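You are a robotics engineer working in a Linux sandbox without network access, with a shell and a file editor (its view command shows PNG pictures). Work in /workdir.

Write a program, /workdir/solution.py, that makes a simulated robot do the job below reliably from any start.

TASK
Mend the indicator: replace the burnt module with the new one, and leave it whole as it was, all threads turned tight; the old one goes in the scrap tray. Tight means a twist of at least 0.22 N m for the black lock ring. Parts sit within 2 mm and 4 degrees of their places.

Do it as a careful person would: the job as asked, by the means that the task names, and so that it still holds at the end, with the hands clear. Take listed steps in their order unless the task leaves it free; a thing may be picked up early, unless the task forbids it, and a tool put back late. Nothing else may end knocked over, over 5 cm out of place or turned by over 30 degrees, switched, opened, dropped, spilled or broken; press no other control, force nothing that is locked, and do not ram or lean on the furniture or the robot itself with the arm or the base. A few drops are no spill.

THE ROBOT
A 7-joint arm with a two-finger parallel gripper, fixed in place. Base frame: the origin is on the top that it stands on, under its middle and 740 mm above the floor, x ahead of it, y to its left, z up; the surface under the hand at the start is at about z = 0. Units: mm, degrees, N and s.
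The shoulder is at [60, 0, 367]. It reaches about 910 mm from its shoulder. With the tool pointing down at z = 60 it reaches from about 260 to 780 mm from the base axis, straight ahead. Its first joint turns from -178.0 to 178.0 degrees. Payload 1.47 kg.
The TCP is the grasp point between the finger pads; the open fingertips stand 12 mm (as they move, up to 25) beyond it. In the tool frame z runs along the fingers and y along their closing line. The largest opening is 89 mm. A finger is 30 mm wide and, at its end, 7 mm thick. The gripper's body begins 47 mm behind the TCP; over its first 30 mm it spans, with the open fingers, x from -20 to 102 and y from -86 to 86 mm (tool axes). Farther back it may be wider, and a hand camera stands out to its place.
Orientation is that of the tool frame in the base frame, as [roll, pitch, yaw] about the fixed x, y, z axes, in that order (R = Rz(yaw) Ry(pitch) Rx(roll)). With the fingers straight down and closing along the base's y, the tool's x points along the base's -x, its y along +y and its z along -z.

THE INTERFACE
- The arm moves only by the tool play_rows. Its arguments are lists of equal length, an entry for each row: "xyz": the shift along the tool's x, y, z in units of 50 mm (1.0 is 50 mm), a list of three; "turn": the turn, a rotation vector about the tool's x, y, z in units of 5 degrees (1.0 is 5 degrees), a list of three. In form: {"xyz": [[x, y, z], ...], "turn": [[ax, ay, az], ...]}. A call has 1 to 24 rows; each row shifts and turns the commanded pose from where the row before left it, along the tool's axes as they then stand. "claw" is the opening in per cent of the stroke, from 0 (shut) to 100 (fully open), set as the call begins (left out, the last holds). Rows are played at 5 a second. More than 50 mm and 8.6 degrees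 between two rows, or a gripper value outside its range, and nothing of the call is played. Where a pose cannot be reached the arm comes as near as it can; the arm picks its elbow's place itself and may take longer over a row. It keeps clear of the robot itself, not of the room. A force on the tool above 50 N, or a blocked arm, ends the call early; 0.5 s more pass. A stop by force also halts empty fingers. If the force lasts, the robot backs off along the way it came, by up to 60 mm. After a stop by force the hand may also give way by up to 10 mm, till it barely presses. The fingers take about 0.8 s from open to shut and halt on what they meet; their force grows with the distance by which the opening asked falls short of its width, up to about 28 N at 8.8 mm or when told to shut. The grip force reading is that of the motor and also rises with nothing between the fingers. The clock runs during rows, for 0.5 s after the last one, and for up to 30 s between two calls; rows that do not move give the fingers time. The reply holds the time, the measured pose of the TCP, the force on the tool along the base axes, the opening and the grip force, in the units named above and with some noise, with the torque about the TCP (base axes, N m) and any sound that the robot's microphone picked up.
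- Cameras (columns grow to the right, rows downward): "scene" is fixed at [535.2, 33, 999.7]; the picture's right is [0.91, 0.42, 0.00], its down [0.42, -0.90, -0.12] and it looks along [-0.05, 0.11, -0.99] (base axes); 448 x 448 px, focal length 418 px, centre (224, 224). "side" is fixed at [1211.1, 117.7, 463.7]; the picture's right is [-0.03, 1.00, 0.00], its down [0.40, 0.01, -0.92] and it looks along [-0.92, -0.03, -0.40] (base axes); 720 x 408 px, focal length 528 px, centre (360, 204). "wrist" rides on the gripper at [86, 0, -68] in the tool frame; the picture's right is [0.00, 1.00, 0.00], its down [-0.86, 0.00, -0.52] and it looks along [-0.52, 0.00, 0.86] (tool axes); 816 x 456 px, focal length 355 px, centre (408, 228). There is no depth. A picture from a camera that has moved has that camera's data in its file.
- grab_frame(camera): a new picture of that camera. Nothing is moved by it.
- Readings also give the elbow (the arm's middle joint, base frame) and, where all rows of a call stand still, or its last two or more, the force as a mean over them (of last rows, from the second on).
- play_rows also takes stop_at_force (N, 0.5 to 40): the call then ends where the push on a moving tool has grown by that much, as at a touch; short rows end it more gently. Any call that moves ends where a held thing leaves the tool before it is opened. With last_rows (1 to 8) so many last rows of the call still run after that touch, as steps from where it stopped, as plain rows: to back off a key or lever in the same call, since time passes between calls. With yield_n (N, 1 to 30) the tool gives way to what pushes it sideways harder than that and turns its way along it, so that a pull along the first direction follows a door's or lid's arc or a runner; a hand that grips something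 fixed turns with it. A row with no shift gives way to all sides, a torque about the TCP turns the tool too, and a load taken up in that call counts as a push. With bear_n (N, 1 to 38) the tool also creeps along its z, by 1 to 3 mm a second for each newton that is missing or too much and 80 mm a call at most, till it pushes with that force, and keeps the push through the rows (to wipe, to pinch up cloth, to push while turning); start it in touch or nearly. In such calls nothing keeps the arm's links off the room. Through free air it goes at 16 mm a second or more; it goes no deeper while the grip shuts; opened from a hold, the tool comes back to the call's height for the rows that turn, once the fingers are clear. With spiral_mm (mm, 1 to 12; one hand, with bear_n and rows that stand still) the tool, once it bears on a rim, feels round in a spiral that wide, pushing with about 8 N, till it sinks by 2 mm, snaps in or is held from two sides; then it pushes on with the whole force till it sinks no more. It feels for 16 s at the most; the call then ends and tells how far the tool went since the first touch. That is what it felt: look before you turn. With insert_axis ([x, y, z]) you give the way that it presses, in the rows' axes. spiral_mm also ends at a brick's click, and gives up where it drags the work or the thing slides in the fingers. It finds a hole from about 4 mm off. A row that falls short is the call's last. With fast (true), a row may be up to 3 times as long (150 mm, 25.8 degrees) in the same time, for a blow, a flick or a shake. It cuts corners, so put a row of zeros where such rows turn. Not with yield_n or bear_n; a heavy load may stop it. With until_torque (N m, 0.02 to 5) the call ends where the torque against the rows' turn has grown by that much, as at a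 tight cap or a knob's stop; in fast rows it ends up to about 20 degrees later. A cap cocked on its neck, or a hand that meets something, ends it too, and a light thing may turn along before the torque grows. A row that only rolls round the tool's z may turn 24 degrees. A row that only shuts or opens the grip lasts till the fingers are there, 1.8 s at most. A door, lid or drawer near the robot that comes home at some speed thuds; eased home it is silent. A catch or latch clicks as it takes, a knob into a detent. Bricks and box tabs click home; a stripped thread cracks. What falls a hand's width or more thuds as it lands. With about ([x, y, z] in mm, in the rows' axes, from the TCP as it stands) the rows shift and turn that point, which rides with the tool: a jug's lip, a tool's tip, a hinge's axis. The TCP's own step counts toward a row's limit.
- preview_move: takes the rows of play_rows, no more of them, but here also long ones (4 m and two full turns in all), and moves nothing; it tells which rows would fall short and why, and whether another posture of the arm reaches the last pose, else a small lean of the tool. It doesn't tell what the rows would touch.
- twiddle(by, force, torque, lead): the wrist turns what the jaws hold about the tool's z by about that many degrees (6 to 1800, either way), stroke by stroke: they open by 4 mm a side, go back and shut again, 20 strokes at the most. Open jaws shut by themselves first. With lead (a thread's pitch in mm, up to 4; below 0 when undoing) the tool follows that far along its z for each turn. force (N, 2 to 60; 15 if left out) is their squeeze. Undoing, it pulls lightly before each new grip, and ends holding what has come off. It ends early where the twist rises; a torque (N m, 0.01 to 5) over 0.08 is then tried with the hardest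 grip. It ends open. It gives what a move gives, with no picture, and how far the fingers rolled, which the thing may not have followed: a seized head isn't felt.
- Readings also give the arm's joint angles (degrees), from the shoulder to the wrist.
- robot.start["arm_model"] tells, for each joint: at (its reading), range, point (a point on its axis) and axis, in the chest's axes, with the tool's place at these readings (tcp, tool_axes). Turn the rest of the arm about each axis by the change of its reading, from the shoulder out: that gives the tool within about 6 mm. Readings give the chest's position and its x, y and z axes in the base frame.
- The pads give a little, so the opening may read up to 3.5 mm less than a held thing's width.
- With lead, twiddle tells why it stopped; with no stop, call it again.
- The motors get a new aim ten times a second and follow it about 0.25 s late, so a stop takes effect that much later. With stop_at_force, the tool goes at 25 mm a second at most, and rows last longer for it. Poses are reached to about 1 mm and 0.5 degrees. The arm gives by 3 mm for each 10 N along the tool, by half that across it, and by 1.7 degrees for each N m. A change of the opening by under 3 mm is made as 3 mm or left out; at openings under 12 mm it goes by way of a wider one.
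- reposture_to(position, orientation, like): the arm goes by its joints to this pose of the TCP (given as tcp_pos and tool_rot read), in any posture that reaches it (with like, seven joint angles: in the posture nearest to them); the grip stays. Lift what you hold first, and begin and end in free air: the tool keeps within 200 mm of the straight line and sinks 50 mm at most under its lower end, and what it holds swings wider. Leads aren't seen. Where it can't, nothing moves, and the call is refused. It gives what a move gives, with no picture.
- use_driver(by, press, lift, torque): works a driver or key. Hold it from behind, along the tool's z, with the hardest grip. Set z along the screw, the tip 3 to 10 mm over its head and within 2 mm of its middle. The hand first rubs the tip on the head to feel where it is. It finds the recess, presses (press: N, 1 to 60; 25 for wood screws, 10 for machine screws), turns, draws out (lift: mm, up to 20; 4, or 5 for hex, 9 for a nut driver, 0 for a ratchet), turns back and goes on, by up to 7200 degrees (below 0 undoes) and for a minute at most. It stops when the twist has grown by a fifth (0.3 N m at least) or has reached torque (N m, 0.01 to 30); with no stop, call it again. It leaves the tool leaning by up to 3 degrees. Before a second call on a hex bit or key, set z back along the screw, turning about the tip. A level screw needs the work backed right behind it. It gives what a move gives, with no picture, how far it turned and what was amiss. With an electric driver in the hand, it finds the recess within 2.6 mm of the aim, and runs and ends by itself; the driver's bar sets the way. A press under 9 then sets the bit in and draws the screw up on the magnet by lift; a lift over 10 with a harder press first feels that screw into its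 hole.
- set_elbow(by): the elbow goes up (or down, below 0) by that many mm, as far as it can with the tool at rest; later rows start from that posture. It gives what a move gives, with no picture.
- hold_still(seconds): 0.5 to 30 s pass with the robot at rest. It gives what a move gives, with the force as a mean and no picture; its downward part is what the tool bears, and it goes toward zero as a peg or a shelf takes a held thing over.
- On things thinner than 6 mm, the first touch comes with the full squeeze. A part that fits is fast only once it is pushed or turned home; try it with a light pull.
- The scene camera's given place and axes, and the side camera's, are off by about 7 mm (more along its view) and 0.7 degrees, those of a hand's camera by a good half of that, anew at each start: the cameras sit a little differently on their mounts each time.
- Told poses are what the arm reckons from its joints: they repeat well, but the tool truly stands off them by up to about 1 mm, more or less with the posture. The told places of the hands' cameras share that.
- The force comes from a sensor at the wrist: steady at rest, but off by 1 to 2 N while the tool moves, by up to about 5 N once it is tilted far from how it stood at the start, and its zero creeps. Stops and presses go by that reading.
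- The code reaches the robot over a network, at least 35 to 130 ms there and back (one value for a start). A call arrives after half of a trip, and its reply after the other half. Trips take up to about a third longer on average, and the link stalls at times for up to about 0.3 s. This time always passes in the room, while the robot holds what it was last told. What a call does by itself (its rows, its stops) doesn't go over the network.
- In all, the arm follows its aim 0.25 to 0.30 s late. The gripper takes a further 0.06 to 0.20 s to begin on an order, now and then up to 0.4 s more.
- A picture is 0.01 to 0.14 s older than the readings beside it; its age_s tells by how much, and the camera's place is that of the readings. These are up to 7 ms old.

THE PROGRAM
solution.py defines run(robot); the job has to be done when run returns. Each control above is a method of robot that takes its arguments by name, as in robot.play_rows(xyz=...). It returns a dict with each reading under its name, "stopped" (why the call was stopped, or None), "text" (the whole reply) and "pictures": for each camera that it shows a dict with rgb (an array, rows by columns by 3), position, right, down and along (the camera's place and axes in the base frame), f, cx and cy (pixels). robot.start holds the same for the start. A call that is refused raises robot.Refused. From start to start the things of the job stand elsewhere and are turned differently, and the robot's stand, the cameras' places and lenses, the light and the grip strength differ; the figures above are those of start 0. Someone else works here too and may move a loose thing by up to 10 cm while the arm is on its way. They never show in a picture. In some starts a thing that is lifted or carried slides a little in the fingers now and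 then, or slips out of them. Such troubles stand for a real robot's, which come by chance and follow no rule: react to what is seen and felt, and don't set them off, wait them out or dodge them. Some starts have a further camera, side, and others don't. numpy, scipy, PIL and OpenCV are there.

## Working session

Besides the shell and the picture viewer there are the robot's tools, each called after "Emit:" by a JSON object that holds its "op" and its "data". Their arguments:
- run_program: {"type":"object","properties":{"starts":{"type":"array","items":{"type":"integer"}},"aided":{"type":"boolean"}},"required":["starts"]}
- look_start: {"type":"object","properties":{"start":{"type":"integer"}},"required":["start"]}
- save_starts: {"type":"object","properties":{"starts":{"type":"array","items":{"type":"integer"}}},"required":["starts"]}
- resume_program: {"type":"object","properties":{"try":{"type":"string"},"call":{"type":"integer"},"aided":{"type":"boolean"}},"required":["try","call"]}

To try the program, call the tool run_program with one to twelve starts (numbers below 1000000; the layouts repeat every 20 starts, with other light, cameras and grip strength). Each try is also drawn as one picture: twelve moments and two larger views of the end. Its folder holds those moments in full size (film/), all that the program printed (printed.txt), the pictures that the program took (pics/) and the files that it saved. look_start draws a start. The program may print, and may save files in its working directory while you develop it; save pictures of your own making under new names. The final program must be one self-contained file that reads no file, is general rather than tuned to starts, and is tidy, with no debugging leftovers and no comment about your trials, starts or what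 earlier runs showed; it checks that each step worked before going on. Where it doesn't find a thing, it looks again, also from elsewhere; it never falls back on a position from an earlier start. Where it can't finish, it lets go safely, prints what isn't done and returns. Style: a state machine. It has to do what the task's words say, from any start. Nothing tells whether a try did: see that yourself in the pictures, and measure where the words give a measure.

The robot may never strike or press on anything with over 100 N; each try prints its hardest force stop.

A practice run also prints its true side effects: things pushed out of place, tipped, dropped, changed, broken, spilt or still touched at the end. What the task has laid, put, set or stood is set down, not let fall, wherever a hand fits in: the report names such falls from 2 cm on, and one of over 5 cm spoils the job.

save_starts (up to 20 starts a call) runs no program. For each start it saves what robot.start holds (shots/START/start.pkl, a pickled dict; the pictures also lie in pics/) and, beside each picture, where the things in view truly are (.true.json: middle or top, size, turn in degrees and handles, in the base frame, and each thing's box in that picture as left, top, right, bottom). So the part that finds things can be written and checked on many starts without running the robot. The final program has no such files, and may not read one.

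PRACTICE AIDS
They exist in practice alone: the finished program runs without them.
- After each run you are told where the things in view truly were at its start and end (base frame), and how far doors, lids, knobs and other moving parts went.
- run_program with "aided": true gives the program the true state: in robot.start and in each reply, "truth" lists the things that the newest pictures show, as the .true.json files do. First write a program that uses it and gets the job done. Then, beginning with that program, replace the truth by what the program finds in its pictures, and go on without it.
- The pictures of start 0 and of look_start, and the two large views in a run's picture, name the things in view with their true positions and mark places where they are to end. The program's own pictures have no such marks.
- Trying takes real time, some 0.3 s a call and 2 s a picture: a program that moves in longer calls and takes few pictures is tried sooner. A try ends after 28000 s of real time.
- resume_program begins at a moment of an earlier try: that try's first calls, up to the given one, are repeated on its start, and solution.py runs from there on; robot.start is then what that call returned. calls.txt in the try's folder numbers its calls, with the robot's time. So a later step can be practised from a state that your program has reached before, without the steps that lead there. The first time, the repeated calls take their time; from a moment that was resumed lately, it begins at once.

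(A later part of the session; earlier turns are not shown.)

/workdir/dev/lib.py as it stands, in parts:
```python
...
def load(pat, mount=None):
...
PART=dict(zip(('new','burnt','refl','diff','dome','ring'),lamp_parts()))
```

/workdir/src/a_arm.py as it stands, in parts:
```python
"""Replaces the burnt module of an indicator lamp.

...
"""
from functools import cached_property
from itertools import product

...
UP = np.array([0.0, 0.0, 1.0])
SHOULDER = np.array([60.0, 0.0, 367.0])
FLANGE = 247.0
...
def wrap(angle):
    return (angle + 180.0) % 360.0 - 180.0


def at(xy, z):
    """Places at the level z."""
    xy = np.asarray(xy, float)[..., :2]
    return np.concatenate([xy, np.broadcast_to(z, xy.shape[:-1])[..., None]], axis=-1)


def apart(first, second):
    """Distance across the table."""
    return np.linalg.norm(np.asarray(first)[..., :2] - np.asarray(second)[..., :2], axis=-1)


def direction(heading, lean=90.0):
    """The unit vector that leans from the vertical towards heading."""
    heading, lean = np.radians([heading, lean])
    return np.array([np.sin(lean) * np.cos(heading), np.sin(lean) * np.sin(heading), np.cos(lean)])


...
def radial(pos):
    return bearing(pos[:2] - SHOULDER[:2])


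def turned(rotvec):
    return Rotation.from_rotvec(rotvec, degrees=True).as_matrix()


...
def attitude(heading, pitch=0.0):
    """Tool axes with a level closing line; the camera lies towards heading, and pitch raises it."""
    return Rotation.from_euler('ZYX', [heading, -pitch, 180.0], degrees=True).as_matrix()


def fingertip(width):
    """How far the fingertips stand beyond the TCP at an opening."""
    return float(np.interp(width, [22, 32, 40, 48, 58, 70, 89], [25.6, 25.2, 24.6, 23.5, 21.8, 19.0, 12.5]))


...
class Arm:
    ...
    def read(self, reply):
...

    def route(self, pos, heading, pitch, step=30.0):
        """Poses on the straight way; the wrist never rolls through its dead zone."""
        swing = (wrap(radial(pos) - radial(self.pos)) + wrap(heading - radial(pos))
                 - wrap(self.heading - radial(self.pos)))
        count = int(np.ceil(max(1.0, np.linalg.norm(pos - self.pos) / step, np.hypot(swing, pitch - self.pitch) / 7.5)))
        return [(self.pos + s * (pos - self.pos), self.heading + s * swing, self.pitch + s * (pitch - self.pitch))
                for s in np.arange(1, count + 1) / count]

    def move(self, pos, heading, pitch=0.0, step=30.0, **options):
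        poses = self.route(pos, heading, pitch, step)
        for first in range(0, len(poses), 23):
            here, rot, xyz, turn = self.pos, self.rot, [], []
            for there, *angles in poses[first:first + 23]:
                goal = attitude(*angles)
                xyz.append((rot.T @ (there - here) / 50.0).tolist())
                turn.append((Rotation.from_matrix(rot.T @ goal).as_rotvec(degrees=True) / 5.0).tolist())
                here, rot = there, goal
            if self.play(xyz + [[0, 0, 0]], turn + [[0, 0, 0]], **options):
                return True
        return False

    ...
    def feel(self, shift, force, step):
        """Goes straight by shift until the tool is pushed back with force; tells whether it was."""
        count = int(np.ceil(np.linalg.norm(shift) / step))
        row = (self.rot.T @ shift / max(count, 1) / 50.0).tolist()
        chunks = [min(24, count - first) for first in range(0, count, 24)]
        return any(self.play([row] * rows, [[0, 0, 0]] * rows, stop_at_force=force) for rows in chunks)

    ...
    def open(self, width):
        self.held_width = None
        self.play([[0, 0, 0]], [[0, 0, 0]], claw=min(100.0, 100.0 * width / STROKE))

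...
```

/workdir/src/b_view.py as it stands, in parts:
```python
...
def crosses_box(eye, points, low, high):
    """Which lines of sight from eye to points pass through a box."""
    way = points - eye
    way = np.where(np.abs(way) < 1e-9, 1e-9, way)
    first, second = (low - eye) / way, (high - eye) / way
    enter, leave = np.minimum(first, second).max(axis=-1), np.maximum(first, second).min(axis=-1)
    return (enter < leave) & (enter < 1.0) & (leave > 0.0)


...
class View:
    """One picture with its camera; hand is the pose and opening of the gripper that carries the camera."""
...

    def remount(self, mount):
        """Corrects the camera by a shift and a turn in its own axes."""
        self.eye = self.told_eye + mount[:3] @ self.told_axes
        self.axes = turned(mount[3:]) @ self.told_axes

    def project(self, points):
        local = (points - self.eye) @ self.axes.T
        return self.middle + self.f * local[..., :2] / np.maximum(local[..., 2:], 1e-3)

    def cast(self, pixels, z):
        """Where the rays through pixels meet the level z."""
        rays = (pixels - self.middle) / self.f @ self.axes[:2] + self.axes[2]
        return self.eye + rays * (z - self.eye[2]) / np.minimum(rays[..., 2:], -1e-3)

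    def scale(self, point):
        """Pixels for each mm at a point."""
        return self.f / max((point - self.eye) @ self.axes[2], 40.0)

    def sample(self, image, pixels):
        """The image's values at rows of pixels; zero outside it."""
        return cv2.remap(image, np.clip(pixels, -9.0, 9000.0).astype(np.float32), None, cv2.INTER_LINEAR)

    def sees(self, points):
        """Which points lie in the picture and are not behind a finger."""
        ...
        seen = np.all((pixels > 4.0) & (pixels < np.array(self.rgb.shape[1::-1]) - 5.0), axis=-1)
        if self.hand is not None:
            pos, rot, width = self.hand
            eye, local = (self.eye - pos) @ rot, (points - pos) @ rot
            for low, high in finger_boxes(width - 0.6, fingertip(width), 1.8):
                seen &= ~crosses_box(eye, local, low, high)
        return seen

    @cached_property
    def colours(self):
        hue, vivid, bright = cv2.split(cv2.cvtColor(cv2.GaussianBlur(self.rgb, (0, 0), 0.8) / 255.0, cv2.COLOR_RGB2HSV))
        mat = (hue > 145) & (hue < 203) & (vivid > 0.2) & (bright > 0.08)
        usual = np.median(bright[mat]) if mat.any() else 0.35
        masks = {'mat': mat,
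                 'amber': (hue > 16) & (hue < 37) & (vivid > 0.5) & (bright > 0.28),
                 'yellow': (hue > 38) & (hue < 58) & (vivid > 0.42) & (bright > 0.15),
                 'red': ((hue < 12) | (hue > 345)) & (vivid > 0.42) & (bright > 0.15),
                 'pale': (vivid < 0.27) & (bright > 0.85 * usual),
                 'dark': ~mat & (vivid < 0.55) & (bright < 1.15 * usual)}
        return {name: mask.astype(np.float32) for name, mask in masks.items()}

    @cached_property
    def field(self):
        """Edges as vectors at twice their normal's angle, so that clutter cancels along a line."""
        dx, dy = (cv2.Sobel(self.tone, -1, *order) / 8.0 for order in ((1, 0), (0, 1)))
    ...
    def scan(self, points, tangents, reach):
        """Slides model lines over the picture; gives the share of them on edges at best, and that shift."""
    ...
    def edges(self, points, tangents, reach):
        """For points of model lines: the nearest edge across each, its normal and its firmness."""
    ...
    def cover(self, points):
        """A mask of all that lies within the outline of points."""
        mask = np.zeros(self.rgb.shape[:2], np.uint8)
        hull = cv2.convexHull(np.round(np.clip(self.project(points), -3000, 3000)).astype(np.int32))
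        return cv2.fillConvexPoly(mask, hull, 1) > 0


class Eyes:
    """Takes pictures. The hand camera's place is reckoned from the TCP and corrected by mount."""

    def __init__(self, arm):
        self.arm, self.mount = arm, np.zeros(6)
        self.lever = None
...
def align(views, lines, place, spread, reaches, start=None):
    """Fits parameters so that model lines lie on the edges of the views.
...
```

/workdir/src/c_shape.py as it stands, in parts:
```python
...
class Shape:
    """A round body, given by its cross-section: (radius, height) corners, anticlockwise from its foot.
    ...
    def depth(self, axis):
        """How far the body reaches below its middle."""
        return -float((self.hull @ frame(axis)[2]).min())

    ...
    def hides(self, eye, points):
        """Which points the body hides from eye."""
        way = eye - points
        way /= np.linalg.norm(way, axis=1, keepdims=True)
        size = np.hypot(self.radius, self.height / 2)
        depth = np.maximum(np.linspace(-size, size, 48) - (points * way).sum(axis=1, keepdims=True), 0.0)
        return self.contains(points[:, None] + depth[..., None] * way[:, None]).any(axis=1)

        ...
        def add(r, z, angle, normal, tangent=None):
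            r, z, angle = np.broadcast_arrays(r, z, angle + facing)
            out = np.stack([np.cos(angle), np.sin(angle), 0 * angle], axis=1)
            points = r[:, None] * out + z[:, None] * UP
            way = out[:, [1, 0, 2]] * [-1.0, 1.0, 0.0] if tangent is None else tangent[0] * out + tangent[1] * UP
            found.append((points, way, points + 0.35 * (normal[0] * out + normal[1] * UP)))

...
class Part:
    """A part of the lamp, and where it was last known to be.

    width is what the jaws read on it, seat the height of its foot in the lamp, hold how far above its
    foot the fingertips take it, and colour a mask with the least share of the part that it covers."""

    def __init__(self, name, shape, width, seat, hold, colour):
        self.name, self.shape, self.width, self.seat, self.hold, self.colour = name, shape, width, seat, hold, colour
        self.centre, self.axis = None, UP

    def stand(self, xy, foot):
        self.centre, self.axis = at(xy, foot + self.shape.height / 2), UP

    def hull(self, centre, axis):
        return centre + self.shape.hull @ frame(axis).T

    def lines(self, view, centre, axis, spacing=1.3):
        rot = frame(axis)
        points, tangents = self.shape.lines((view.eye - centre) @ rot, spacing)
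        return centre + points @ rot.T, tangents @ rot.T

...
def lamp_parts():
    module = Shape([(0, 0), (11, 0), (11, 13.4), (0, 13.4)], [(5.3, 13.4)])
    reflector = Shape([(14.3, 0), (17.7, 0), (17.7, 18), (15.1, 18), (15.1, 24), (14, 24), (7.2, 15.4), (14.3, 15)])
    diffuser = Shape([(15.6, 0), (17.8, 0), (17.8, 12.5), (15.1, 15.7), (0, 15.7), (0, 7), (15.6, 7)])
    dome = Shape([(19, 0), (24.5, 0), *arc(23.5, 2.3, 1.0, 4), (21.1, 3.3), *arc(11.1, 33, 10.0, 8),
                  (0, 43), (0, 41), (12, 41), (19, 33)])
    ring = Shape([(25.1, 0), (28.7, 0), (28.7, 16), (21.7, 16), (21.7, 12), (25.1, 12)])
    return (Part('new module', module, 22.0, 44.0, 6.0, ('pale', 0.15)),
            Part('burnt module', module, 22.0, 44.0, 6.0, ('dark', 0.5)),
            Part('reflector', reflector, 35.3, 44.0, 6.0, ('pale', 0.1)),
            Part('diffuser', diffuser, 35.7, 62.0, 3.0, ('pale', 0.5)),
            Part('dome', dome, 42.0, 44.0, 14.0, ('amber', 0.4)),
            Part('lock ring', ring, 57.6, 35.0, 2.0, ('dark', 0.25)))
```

```bash
cd /workdir && python3 - <<'E'
import re
s=open('src/a_arm.py').read()
s=s.replace('''from functools import cached_property
''','''from enum import Enum, auto
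from functools import cached_property
''')
s=s.replace('''def fingertip(width):''','''def within_reach(pos, heading, pitch):
    """Whether the arm takes a pose with its joints well inside their ranges."""
    flange = pos - FLANGE * attitude(heading, pitch)[:, 2] - SHOULDER
    return np.hypot(*flange[:2]) > 200.0 and np.linalg.norm(flange) < 700.0 and abs(wrap(heading - radial(pos))) < 111.0


def fingertip(width):''')
old=s[s.index('    def route(self'):s.index('    def move(self')]
new='''    def route(self, pos, heading, pitch, step=30.0):
        """Poses on a way that bends round the shoulder; the wrist never rolls through its dead zone."""
        start, end = (np.array([apart(p, SHOULDER), radial(p), p[2], wrap(h - radial(p)), t])
                      for p, h, t in ((self.pos, self.heading, self.pitch), (pos, heading, pitch)))
        way = end - start
        way[1] = wrap(way[1])
        length = np.linalg.norm([way[0], np.radians(way[1]) * max(start[0], end[0]), way[2]])
        count = int(np.ceil(max(1.0, length / step, np.hypot(way[1] + way[3], way[4]) / 7.5)))
        return [(at(SHOULDER + radius * direction(angle), z), angle + roll, lean)
                for radius, angle, z, roll, lean in np.linspace(start, start + way, count + 1)[1:]]

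'''
s=s.replace(old,new)
open('src/a_arm.py','w').write(s)

s=open('src/b_view.py').read()
s=s.replace('''    def remount(self, mount):''','''    @cached_property
    def coarse(self):
        """The same view at half the size, in which a rough guess still meets the edges."""
        right, down, along = self.axes
        cx, cy = (self.middle + 0.5) / 2
        rgb = cv2.resize(self.rgb, None, fx=0.5, fy=0.5, interpolation=cv2.INTER_AREA)
        return View(dict(rgb=rgb, f=self.f / 2, cx=cx, cy=cy, right=right, down=down, along=along), self.eye, self.hand)

    def remount(self, mount):''')
s=s.replace('''        return cv2.fillConvexPoly(mask, hull, 1) > 0
''','''        return cv2.fillConvexPoly(mask, hull, 1) > 0

    def patches(self, mask, z, least, most):
        """The middles, at the level z, of the mask's patches whose area in square mm lies between two limits."""
        _, _, stats, pixels = cv2.connectedComponentsWithStats(mask.astype(np.uint8))
        return [middle for middle, area in zip(self.cast(pixels[1:], z), stats[1:, cv2.CC_STAT_AREA])
                if least < area / self.scale(middle) ** 2 < most and apart(middle, SHOULDER) < 900.0]
''')
open('src/b_view.py','w').write(s)

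s=open('src/c_shape.py').read()
s=s.replace('''    width is what the jaws read on it, seat the height of its foot in the lamp, hold how far above its
    foot the fingertips take it, and colour a mask with the least share of the part that it covers."""

    def __init__(self, name, shape, width, seat, hold, colour):
        self.name, self.shape, self.width, self.seat, self.hold, self.colour = name, shape, width, seat, hold, colour
        self.centre, self.axis = None, UP

    def stand(self, xy, foot):
        self.centre, self.axis = at(xy, foot + self.shape.height / 2), UP
''','''    width is what the jaws read on it, seat the height of its foot in the lamp, bite how far past its
    middle the fingertips reach, and colour a mask with the least share of the part that it covers."""

    def __init__(self, name, shape, width, seat, bite, colour):
        self.name, self.shape, self.width, self.seat, self.bite, self.colour = name, shape, width, seat, bite, colour
        self.centre, self.axis, self.home = None, UP, None

    def standing(self, xy, foot):
        """Its middle when it stands upright at that level."""
        return at(xy, foot + self.shape.height / 2)

    def top(self, points, margin):
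        if self.centre is None:
            return np.zeros(len(points))
        reach = apart(self.hull(self.centre, self.axis), self.centre).max()
        return (apart(points, self.centre) < reach + margin) * (self.centre[2] + self.shape.depth(-self.axis))
''')
s=s[:s.index("    return (Part('new module'")]+'''    return (Part('new module', module, 22.0, 44.0, 0.7, ('pale', 0.15)),
            Part('burnt module', module, 22.0, 44.0, 0.7, ('dark', 0.5)),
            Part('reflector', reflector, 35.3, 44.0, 6.0, ('pale', 0.1)),
            Part('diffuser', diffuser, 35.7, 62.0, 4.9, ('pale', 0.85)),
            Part('dome', dome, 42.0, 44.0, 7.5, ('amber', 0.4)),
            Part('lock ring', ring, 57.6, 40.0, 6.0, ('dark', 0.25)))
'''
open('src/c_shape.py','w').write(s)
E
cat > src/d_bench.py <<'E'


# ---------------------------------------------------------------- the bench

def rectangle(half, z):
    """Points and tangents along the sides of a level rectangle."""
    points, tangents = [], []
    for k, side in product((0, 1), (-1.0, 1.0)):
        along, across = np.eye(3)[k], np.eye(3)[1 - k]
        steps = np.arange(4.0 - half[k], half[k] - 3.9, 2.5)
        points.append(steps[:, None] * along + side * half[1 - k] * across + z * UP)
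        tangents.append(np.tile(along, (len(steps), 1)))
    return np.vstack(points), np.vstack(tangents)


class Fixture:
    """A thing that stands flat on the table; pose is its x, y and yaw.

    It is sought where a patch of its colour has about the right size, and told by its edges."""

    def __init__(self, name, colour):
        self.name, self.colour, self.pose = name, colour, None

    @staticmethod
    def place(pose, points):
        return at(pose, 0.0) + points @ turned(pose[2] * UP).T

    @staticmethod
    def local(pose, points):
        return (points - at(pose, 0.0)) @ turned(pose[2] * UP)

    def inside(self, points, half, margin=0.0):
        return np.all(np.abs(self.local(self.pose, points)[..., :2]) < np.add(half, margin), axis=-1)

    def match(self, view, pose, reach):
        """The best match within reach of pose: its score and its pose."""
        points, tangents = self.lines(self.local(pose, view.eye))
        middle = at(pose, 16.0)
        score, shift = view.scan(self.place(pose, points), tangents @ turned(pose[2] * UP).T, reach * view.scale(middle))
        return score, np.append(view.cast(view.project(middle) + shift, middle[2])[:2], pose[2])

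    def refine(self, view, pose):
        pose = align([view], lambda values, _: self.lines(self.local(values, view.eye)),
                     lambda values, _, points: self.place(values, points), (4.0, 4.0, 3.0), (4, 3, 2, 2), pose)
        return self.match(view, pose, 0.0)[0], pose

    def spot(self, view):
        """The score and the pose of the best match anywhere in the view."""
        found = [(0.0, None)]
        for middle in view.patches(view.colours[self.colour], *self.PATCH):
            rough = view.coarse if view.scale(middle) > 1.3 else view
            trials = [self.match(rough, np.append(middle[:2], yaw), self.REACH) for yaw in range(0, 180, 3)]
            found.append(self.refine(view, max(trials, key=first)[1]))
        return max(found, key=first)


class Lamp(Fixture):
    """The indicator's fixed part: a plate with two clamps that hold the threaded base."""

    HALF, PATCH, REACH = (70.0, 45.0), (70.0, 700.0, 3200.0), 14.0
    STACK = Shape([(0, 0), (30, 0), (30, 52), (22, 52), (22, 88), (0, 88)])
    TIGHT = 35.0

    def __init__(self, dome):
        super().__init__('indicator', 'amber')
        self.dome = dome
        rim = np.array([direction(angle) for angle in range(0, 360, 24)])
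        bolts = [(at(xy, 14.5) + 3.5 * rim, np.cross(UP, rim)) for xy in product((-60.0, 60.0), (-35.0, 35.0))]
        self.plate = [np.vstack(column) for column in zip(rectangle(self.HALF, 12.0), *bolts)]
        self.hull = np.array([*product((-72.0, 72.0), (-47.0, 47.0), (0.0, 15.0)), *product((-63.0, 63.0), (-26.0, 26.0), (48.0,))])

    def lines(self, eye):
        """The edges of the plate, its bolts and the upper part of the dome."""
        stack, dome = self.STACK.height / 2 * UP, self.dome.standing((0.0, 0.0), self.dome.seat)
        clear = ~self.STACK.hides(eye - stack, self.plate[0] - stack)
        points, tangents = self.dome.shape.lines(eye - dome, 2.0)
        upper = points[:, 2] > -9.0
        return np.vstack([self.plate[0][clear], dome + points[upper]]), np.vstack([self.plate[1][clear], tangents[upper]])

    def top(self, points, margin):
        away = apart(points, self.pose) - margin
        return np.select([away < 13.0, away < 26.0, self.inside(points, (63.0, 11.0), margin), self.inside(points, self.HALF, margin)],
                         [48.0, 44.0, 28.0, 12.0])

    def calibrate(self, views, mount, reaches):
        """Fits the camera's mount and the lamp's pose to all views; gives the mount and the middle score."""
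        def lines(values, view):
            view.remount(values[:6])
            return self.lines(self.local(values[6:], view.eye))

        def place(values, view, points):
            view.remount(values[:6])
            return self.place(values[6:], points)

        values = align(views, lines, place, (5, 5, 5, 0.5, 0.5, 0.5, 9, 9, 3), reaches, np.append(mount, self.pose))
        self.pose = values[6:]
        for view in views:
            view.remount(values[:6])
        return values[:6], np.median([self.match(view, self.pose, 0.0)[0] for view in views])


class Tray(Fixture):
    HALF, PATCH, REACH = (55.0, 50.0), (12.0, 2000.0, 17000.0), 36.0
    FLOOR, RIM, WALL = 4.0, 20.0, 3.0
    hull = np.array([*product((-57.0, 57.0), (-52.0, 52.0), (0.0, 21.0))])

    def lines(self, eye):
        return rectangle(self.HALF, self.RIM)

    def top(self, points, margin):
        return np.select([self.inside(points, self.HALF, -self.WALL - margin), self.inside(points, self.HALF, margin)],
                         [self.FLOOR, self.RIM])

    def follow(self, view):
        """Takes the tray's pose from a view; tells whether it shows there."""
        if self.pose is not None and self.match(view, self.pose, 1.5)[0] > 0.5:
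            return True
        score, pose = self.spot(view)
        if score > 0.45:
            self.pose = pose
        return score > 0.45


class Bench:
    """How high things stand on the table: those that are known by their shapes, all else as a relief."""

    CELL, UNSEEN = 10.0, 280.0
    STAND = (np.array([-160.0, -120.0]), np.array([135.0, 215.0]), 100.0)

    def __init__(self, lamp, trays, parts):
        self.lamp, self.trays, self.parts = lamp, trays, parts
        self.grid = np.stack(np.meshgrid(np.arange(-400.0, 1101.0, self.CELL), np.arange(-1000.0, 1001.0, self.CELL),
                                         indexing='ij'), axis=-1)
        self.carved = np.full(self.grid.shape[:2], self.UNSEEN)
        self.relief = self.carved.copy()

    @property
    def fixtures(self):
        return [fixture for fixture in (self.lamp, *self.trays) if fixture.pose is not None]

    def covers(self, view, fixtures, without=None):
        """A mask of these fixtures and of the parts whose places are known."""
        hulls = [fixture.place(fixture.pose, fixture.hull) for fixture in fixtures]
        hulls += [part.hull(part.centre, part.axis) for part in self.parts if part.centre is not None and part is not without]
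        masks = [view.cover(hull) for hull in hulls if view.sees(hull).any()]
        return ndimage.binary_dilation(np.any(masks, axis=0), iterations=5) if masks else np.zeros(view.rgb.shape[:2], bool)

    def carve(self, view):
        """Lowers the relief to the lowest level through which the view shows the mat or a known thing."""
        clear = ndimage.binary_opening((view.colours['mat'] > 0) | self.covers(view, self.fixtures), iterations=3)
        for level in np.arange(0.0, self.UNSEEN, 20.0):
            points = at(self.grid, level)
            free = (self.carved > level) & (view.sample(clear.astype(np.float32), view.project(points)) > 0.99)
            free[free] = view.sees(points[free])
            self.carved[free] = level
        self.relief = ndimage.maximum_filter(self.carved, 3)

    def rise(self, points):
        cells = np.round((points[..., :2] - self.grid[0, 0]) / self.CELL).astype(int)
        return self.relief[tuple(np.clip(cells, 0, np.subtract(self.relief.shape, 1)).T)]

    def top(self, points, margin=0.0, without=None):
        """The height of what stands at points, or within margin of them."""
        low, high, height = self.STAND
        stand = np.all((points[:, :2] > low - margin) & (points[:, :2] < high + margin), axis=1) * height
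        things = [thing.top(points, margin) for thing in (*self.fixtures, *self.parts) if thing is not without]
        return np.max([self.rise(points), stand, *things], axis=0)

    def floor(self, xy, without=None):
        return self.top(at(xy, 0.0)[None], 0.0, without)[0]

    def free_spots(self, near):
        """Places with bare mat all round them, the handiest first."""
        points = at(self.grid.reshape(-1, 2), 0.0)
        room = ndimage.distance_transform_edt((self.top(points) <= 0.0).reshape(self.relief.shape)).ravel() * self.CELL
        cost = (apart(points, self.lamp.pose) + 0.3 * apart(points, near) + 3.0 * np.maximum(90.0 - room, 0.0)
                + np.maximum(np.abs(apart(points, SHOULDER) - 470.0) - 130.0, 0.0))
        return [points[k] for k in np.argsort(cost) if room[k] > 55.0][:200]

    def strays(self, view, part):
        """Where the view shows something small that isn't accounted for."""
        plain = sum(view.colours[name] for name in ('mat', 'yellow', 'red')) > 0
        foreign = ndimage.binary_opening(~plain & ~self.covers(view, [self.lamp], part))
        return [middle for middle in view.patches(foreign, 10.0, 120.0, 5000.0) if view.sees(middle) and self.rise(middle) < 50.0]
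E
python3 - <<'E'
s=open('/workdir/src/a_arm.py').read()
s=s.replace('''def at(xy, z):''','''def first(items):
    return items[0]


def at(xy, z):''')
s=s.replace('''        for first in range(0, len(poses), 23):''','''        for begin in range(0, len(poses), 23):''').replace('poses[first:first + 23]','poses[begin:begin + 23]')
s=s.replace('min(24, count - first) for first in range','min(24, count - done) for done in range')
open('/workdir/src/a_arm.py','w').write(s)
s=open('/workdir/src/b_view.py').read()
s=s.replace('''    first, second = (low - eye) / way, (high - eye) / way
    enter, leave = np.minimum(first, second).max(axis=-1), np.maximum(first, second).min(axis=-1)''','''    lower, upper = (low - eye) / way, (high - eye) / way
    enter, leave = np.minimum(lower, upper).max(axis=-1), np.maximum(lower, upper).min(axis=-1)''')
open('/workdir/src/b_view.py','w').write(s)
s=open('/workdir/src/a_arm.py').read()
s=s.replace('''def apart(first, second):
    """Distance across the table."""
    return np.linalg.norm(np.asarray(first)[..., :2] - np.asarray(second)[..., :2], axis=-1)''','''def apart(here, there):
    """Distance across the table."""
    return np.linalg.norm(np.asarray(here)[..., :2] - np.asarray(there)[..., :2], axis=-1)''')
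open('/workdir/src/a_arm.py','w').write(s)
E
cat > /tmp/t.py <<'E'
exec(open('/workdir/dev/lib.py').read())
lamp=Lamp(PART['dome']); trays=[Tray('scrap','red'),Tray('spares','yellow')]
for s in range(20):
    d=pickle.load(open(f'shots/{s}/start.pkl','rb'))
    T={}
    for f in glob.glob(f'shots/{s}/pics/*.true.json'):
        T.update({t['name']:t for t in json.load(open(f))['things']})
    pos=np.array(d['tcp_pos']); rot=Rotation.from_euler('xyz',d['tool_rot'],degrees=True).as_matrix()
    for cam in ('wrist','scene'):
        v=View(d['pictures'][cam],None,(pos,rot,88.8) if cam=='wrist' else None)
        out=f'{s:2d} {cam} '
        for fx,n in zip([lamp]+trays,('amber dome','scrap tray','spares tray')):
            t=time.time(); sc,p=fx.spot(v); t=time.time()-t
            if p is None: out+=' | '+' '*34
            elif n in T: out+=' | %.2f d %6.1f %6.1f yaw %5.1f %.1fs'%(sc,*(p[:2]-T[n]['centre'][:2]),wrap(2*(p[2]-T[n]['yaw']))/2,t)
            else: out+=' | %.2f ?? %s'%(sc,p)
        print(out)
E
python3 /tmp/t.py
```

```text
 0 wrist  | 0.83 d    4.4   -4.2 yaw   0.1 0.3s |                                    | 0.97 d    7.2   -3.3 yaw   0.3 0.1s
 0 scene  | 0.43 d   -6.2    2.3 yaw  -0.5 0.1s |                                    | 0.98 d   -6.5   -0.1 yaw  -0.7 0.0s
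 1 wrist  | 0.79 d   -3.0   -2.4 yaw  -0.2 0.2s | 0.93 ?? [ 618.26 -285.18   -1.18] | 0.98 d   -1.9   -1.6 yaw  -0.5 0.1s
 1 scene  | 0.84 d   -1.9   -3.9 yaw  -0.3 0.1s | 0.94 ?? [ 621.56 -285.41   -0.46] | 0.96 d   -2.8   -2.5 yaw   0.3 0.0s
 2 wrist  | 0.84 d   -3.9   -0.1 yaw  -0.2 0.3s |                                    | 0.97 d   -8.5    0.6 yaw   0.5 0.1s
 2 scene  | 0.31 d   -0.2    1.8 yaw  34.1 0.1s | 0.95 d    1.6   16.2 yaw   0.2 0.0s | 0.60 d   -2.8    9.8 yaw   1.2 0.0s
 3 wrist  | 0.86 d    3.3   -2.2 yaw   0.8 0.2s | 0.58 ?? [332.94 -25.77   0.68] |                                   
 3 scene  | 0.83 d    2.8   -7.3 yaw   0.1 0.1s | 0.96 ?? [335.48 -27.7    0.16] | 0.97 ?? [734.78   6.66   1.28]
 4 wrist  | 0.82 d    2.5   -8.4 yaw   0.1 0.2s |                                    | 0.97 d    4.4  -10.5 yaw  -0.4 0.1s
 4 scene  | 0.46 d   -1.8    5.0 yaw  -0.4 0.1s | 0.38 ?? [274.57 -58.9   89.52] | 0.98 d   -2.8    3.6 yaw   0.1 0.0s
 5 wrist  | 0.74 d   -1.5    4.2 yaw   0.3 0.2s | 0.66 d    0.8    7.2 yaw   0.5 0.1s | 0.94 ?? [774.21  38.14 167.68]
 5 scene  | 0.80 d    0.5   15.0 yaw  -0.2 0.1s | 0.88 d   -3.0   17.8 yaw   0.3 0.0s | 0.97 ?? [785.7   43.55 167.39]
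 6 wrist  | 0.88 d    1.9    1.8 yaw  -0.1 0.2s |                                    | 0.98 d    5.1   -0.1 yaw   0.3 0.1s
 6 scene  | 0.83 d   10.9    6.9 yaw  -0.0 0.1s | 0.96 d   11.6    7.5 yaw  -0.0 0.0s | 0.96 d   11.2    6.9 yaw   0.1 0.0s
 7 wrist  | 0.85 d   -5.7    5.7 yaw  -0.0 0.2s | 0.98 ?? [276.34  35.23   0.02] |                                   
 7 scene  | 0.87 d   -0.8    6.0 yaw  -0.1 0.1s | 0.96 ?? [281.98  36.2   -0.19] | 0.98 ?? [690.69  67.57   7.88]
 8 wrist  | 0.91 d   -0.8    2.0 yaw  -0.0 0.3s |                                    | 0.98 d   -0.4    1.6 yaw   0.1 0.1s
 8 scene  | 0.71 d  -12.7   -2.0 yaw  -0.7 0.1s | 0.97 d  -14.2    0.5 yaw  -0.4 0.0s | 0.92 d  -13.7   -3.7 yaw  -0.6 0.0s
 9 wrist  | 0.87 d    4.8    1.9 yaw  -0.2 0.2s | 0.97 d    4.3   -0.0 yaw  -0.2 0.1s | 0.99 ?? [328.63 643.63  67.63]
 9 scene  | 0.87 d   17.4   -3.4 yaw  -0.1 0.1s | 0.80 d   17.3   -4.6 yaw  -0.0 0.0s | 0.97 ?? [340.82 638.01  67.94]
10 wrist  | 0.92 d   -6.8    1.4 yaw  -0.4 0.2s | 0.46 d   -1.8    4.1 yaw -90.0 0.1s | 0.97 ?? [645.89 -38.72 168.66]
10 scene  | 0.87 d    9.2   -7.2 yaw   0.2 0.1s | 0.97 d   12.1   -8.0 yaw   0.1 0.1s | 0.97 ?? [660.76 -46.59 169.09]
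11 wrist  | 0.90 d    2.2    1.2 yaw  -0.0 0.2s |                                    | 0.98 ?? [628.24 -98.95 154.5 ]
11 scene  | 0.81 d    2.8   -2.4 yaw   0.3 0.1s | 0.90 ?? [ 238.76 -121.4    -1.45] | 0.98 ?? [ 627.64 -101.7   154.83]
12 wrist  | 0.75 d   -2.3    4.1 yaw  -0.3 0.2s |                                    | 0.98 d    1.1    0.6 yaw  -0.7 0.1s
12 scene  | 0.79 d    3.6   -0.4 yaw   0.1 0.1s | 0.95 ?? [ 741.25 -213.39  135.49] | 0.95 d    1.2    0.8 yaw   1.2 0.0s
13 wrist  | 0.87 d    0.1    5.2 yaw   0.0 0.3s | 0.10 d   11.0    2.2 yaw -89.1 0.1s | 0.92 ?? [ 671.16 -332.18  178.08]
13 scene  | 0.83 d   15.4    5.7 yaw   0.3 0.1s | 0.44 d   22.0    4.4 yaw   0.9 0.0s | 0.98 ?? [ 684.92 -332.23  177.96]
14 wrist  | 0.85 d    5.0   -1.3 yaw  -0.3 0.2s |                                    | 0.97 ?? [647.12 -63.23  22.21]
14 scene  | 0.80 d  -23.8   -3.3 yaw   0.0 0.1s | 0.97 ?? [ 201.14 -174.59   -0.11] | 0.98 ?? [619.65 -63.63  22.59]
15 wrist  | 0.84 d   -2.8    2.6 yaw   0.0 0.2s | 0.96 ?? [667.09 374.27   0.8 ] | 0.98 d   -2.8    2.5 yaw  -0.1 0.1s
15 scene  | 0.92 d   16.4  -11.9 yaw   0.4 0.1s | 0.95 ?? [683.24 360.81   0.62] | 0.97 d   16.2  -13.9 yaw   0.1 0.0s
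16 wrist  | 0.82 d   -2.0   -0.8 yaw  -0.5 0.2s |                                    | 0.95 d   -4.0   -1.1 yaw  -0.3 0.0s
16 scene  | 0.80 d    9.4  -12.6 yaw  -0.3 0.1s | 0.51 d    9.0  -11.4 yaw  -0.4 0.0s | 0.96 d    8.9  -14.1 yaw   0.1 0.0s
17 wrist  | 0.89 d   -5.3    3.7 yaw  -0.2 0.2s |                                    | 0.99 d   -4.4    2.6 yaw  -0.5 0.1s
17 scene  | 0.84 d  -17.7   -2.3 yaw   0.1 0.1s | 0.71 d  -15.2    1.4 yaw -89.7 0.0s | 0.97 d  -18.0   -2.6 yaw  -0.3 0.0s
18 wrist  | 0.84 d   -0.7    2.1 yaw   1.0 0.2s |                                    | 0.89 ?? [712.21 -22.92  28.02]
18 scene  | 0.70 d  -11.0   -0.1 yaw   0.2 0.1s | 0.45 d  -93.8  -15.3 yaw -61.6 0.0s | 0.98 ?? [702.03 -27.16  27.59]
19 wrist  | 0.79 d    2.0    8.4 yaw  -0.9 0.2s | 0.52 d    7.0    5.1 yaw -90.0 0.1s | 0.95 ?? [ 507.1  -201.1     8.27]
19 scene  | 0.82 d   -0.4   -7.3 yaw   0.6 0.1s | 0.75 d   -1.1   -5.1 yaw   0.7 0.0s | 0.97 ?? [ 502.31 -210.72    8.54]
```

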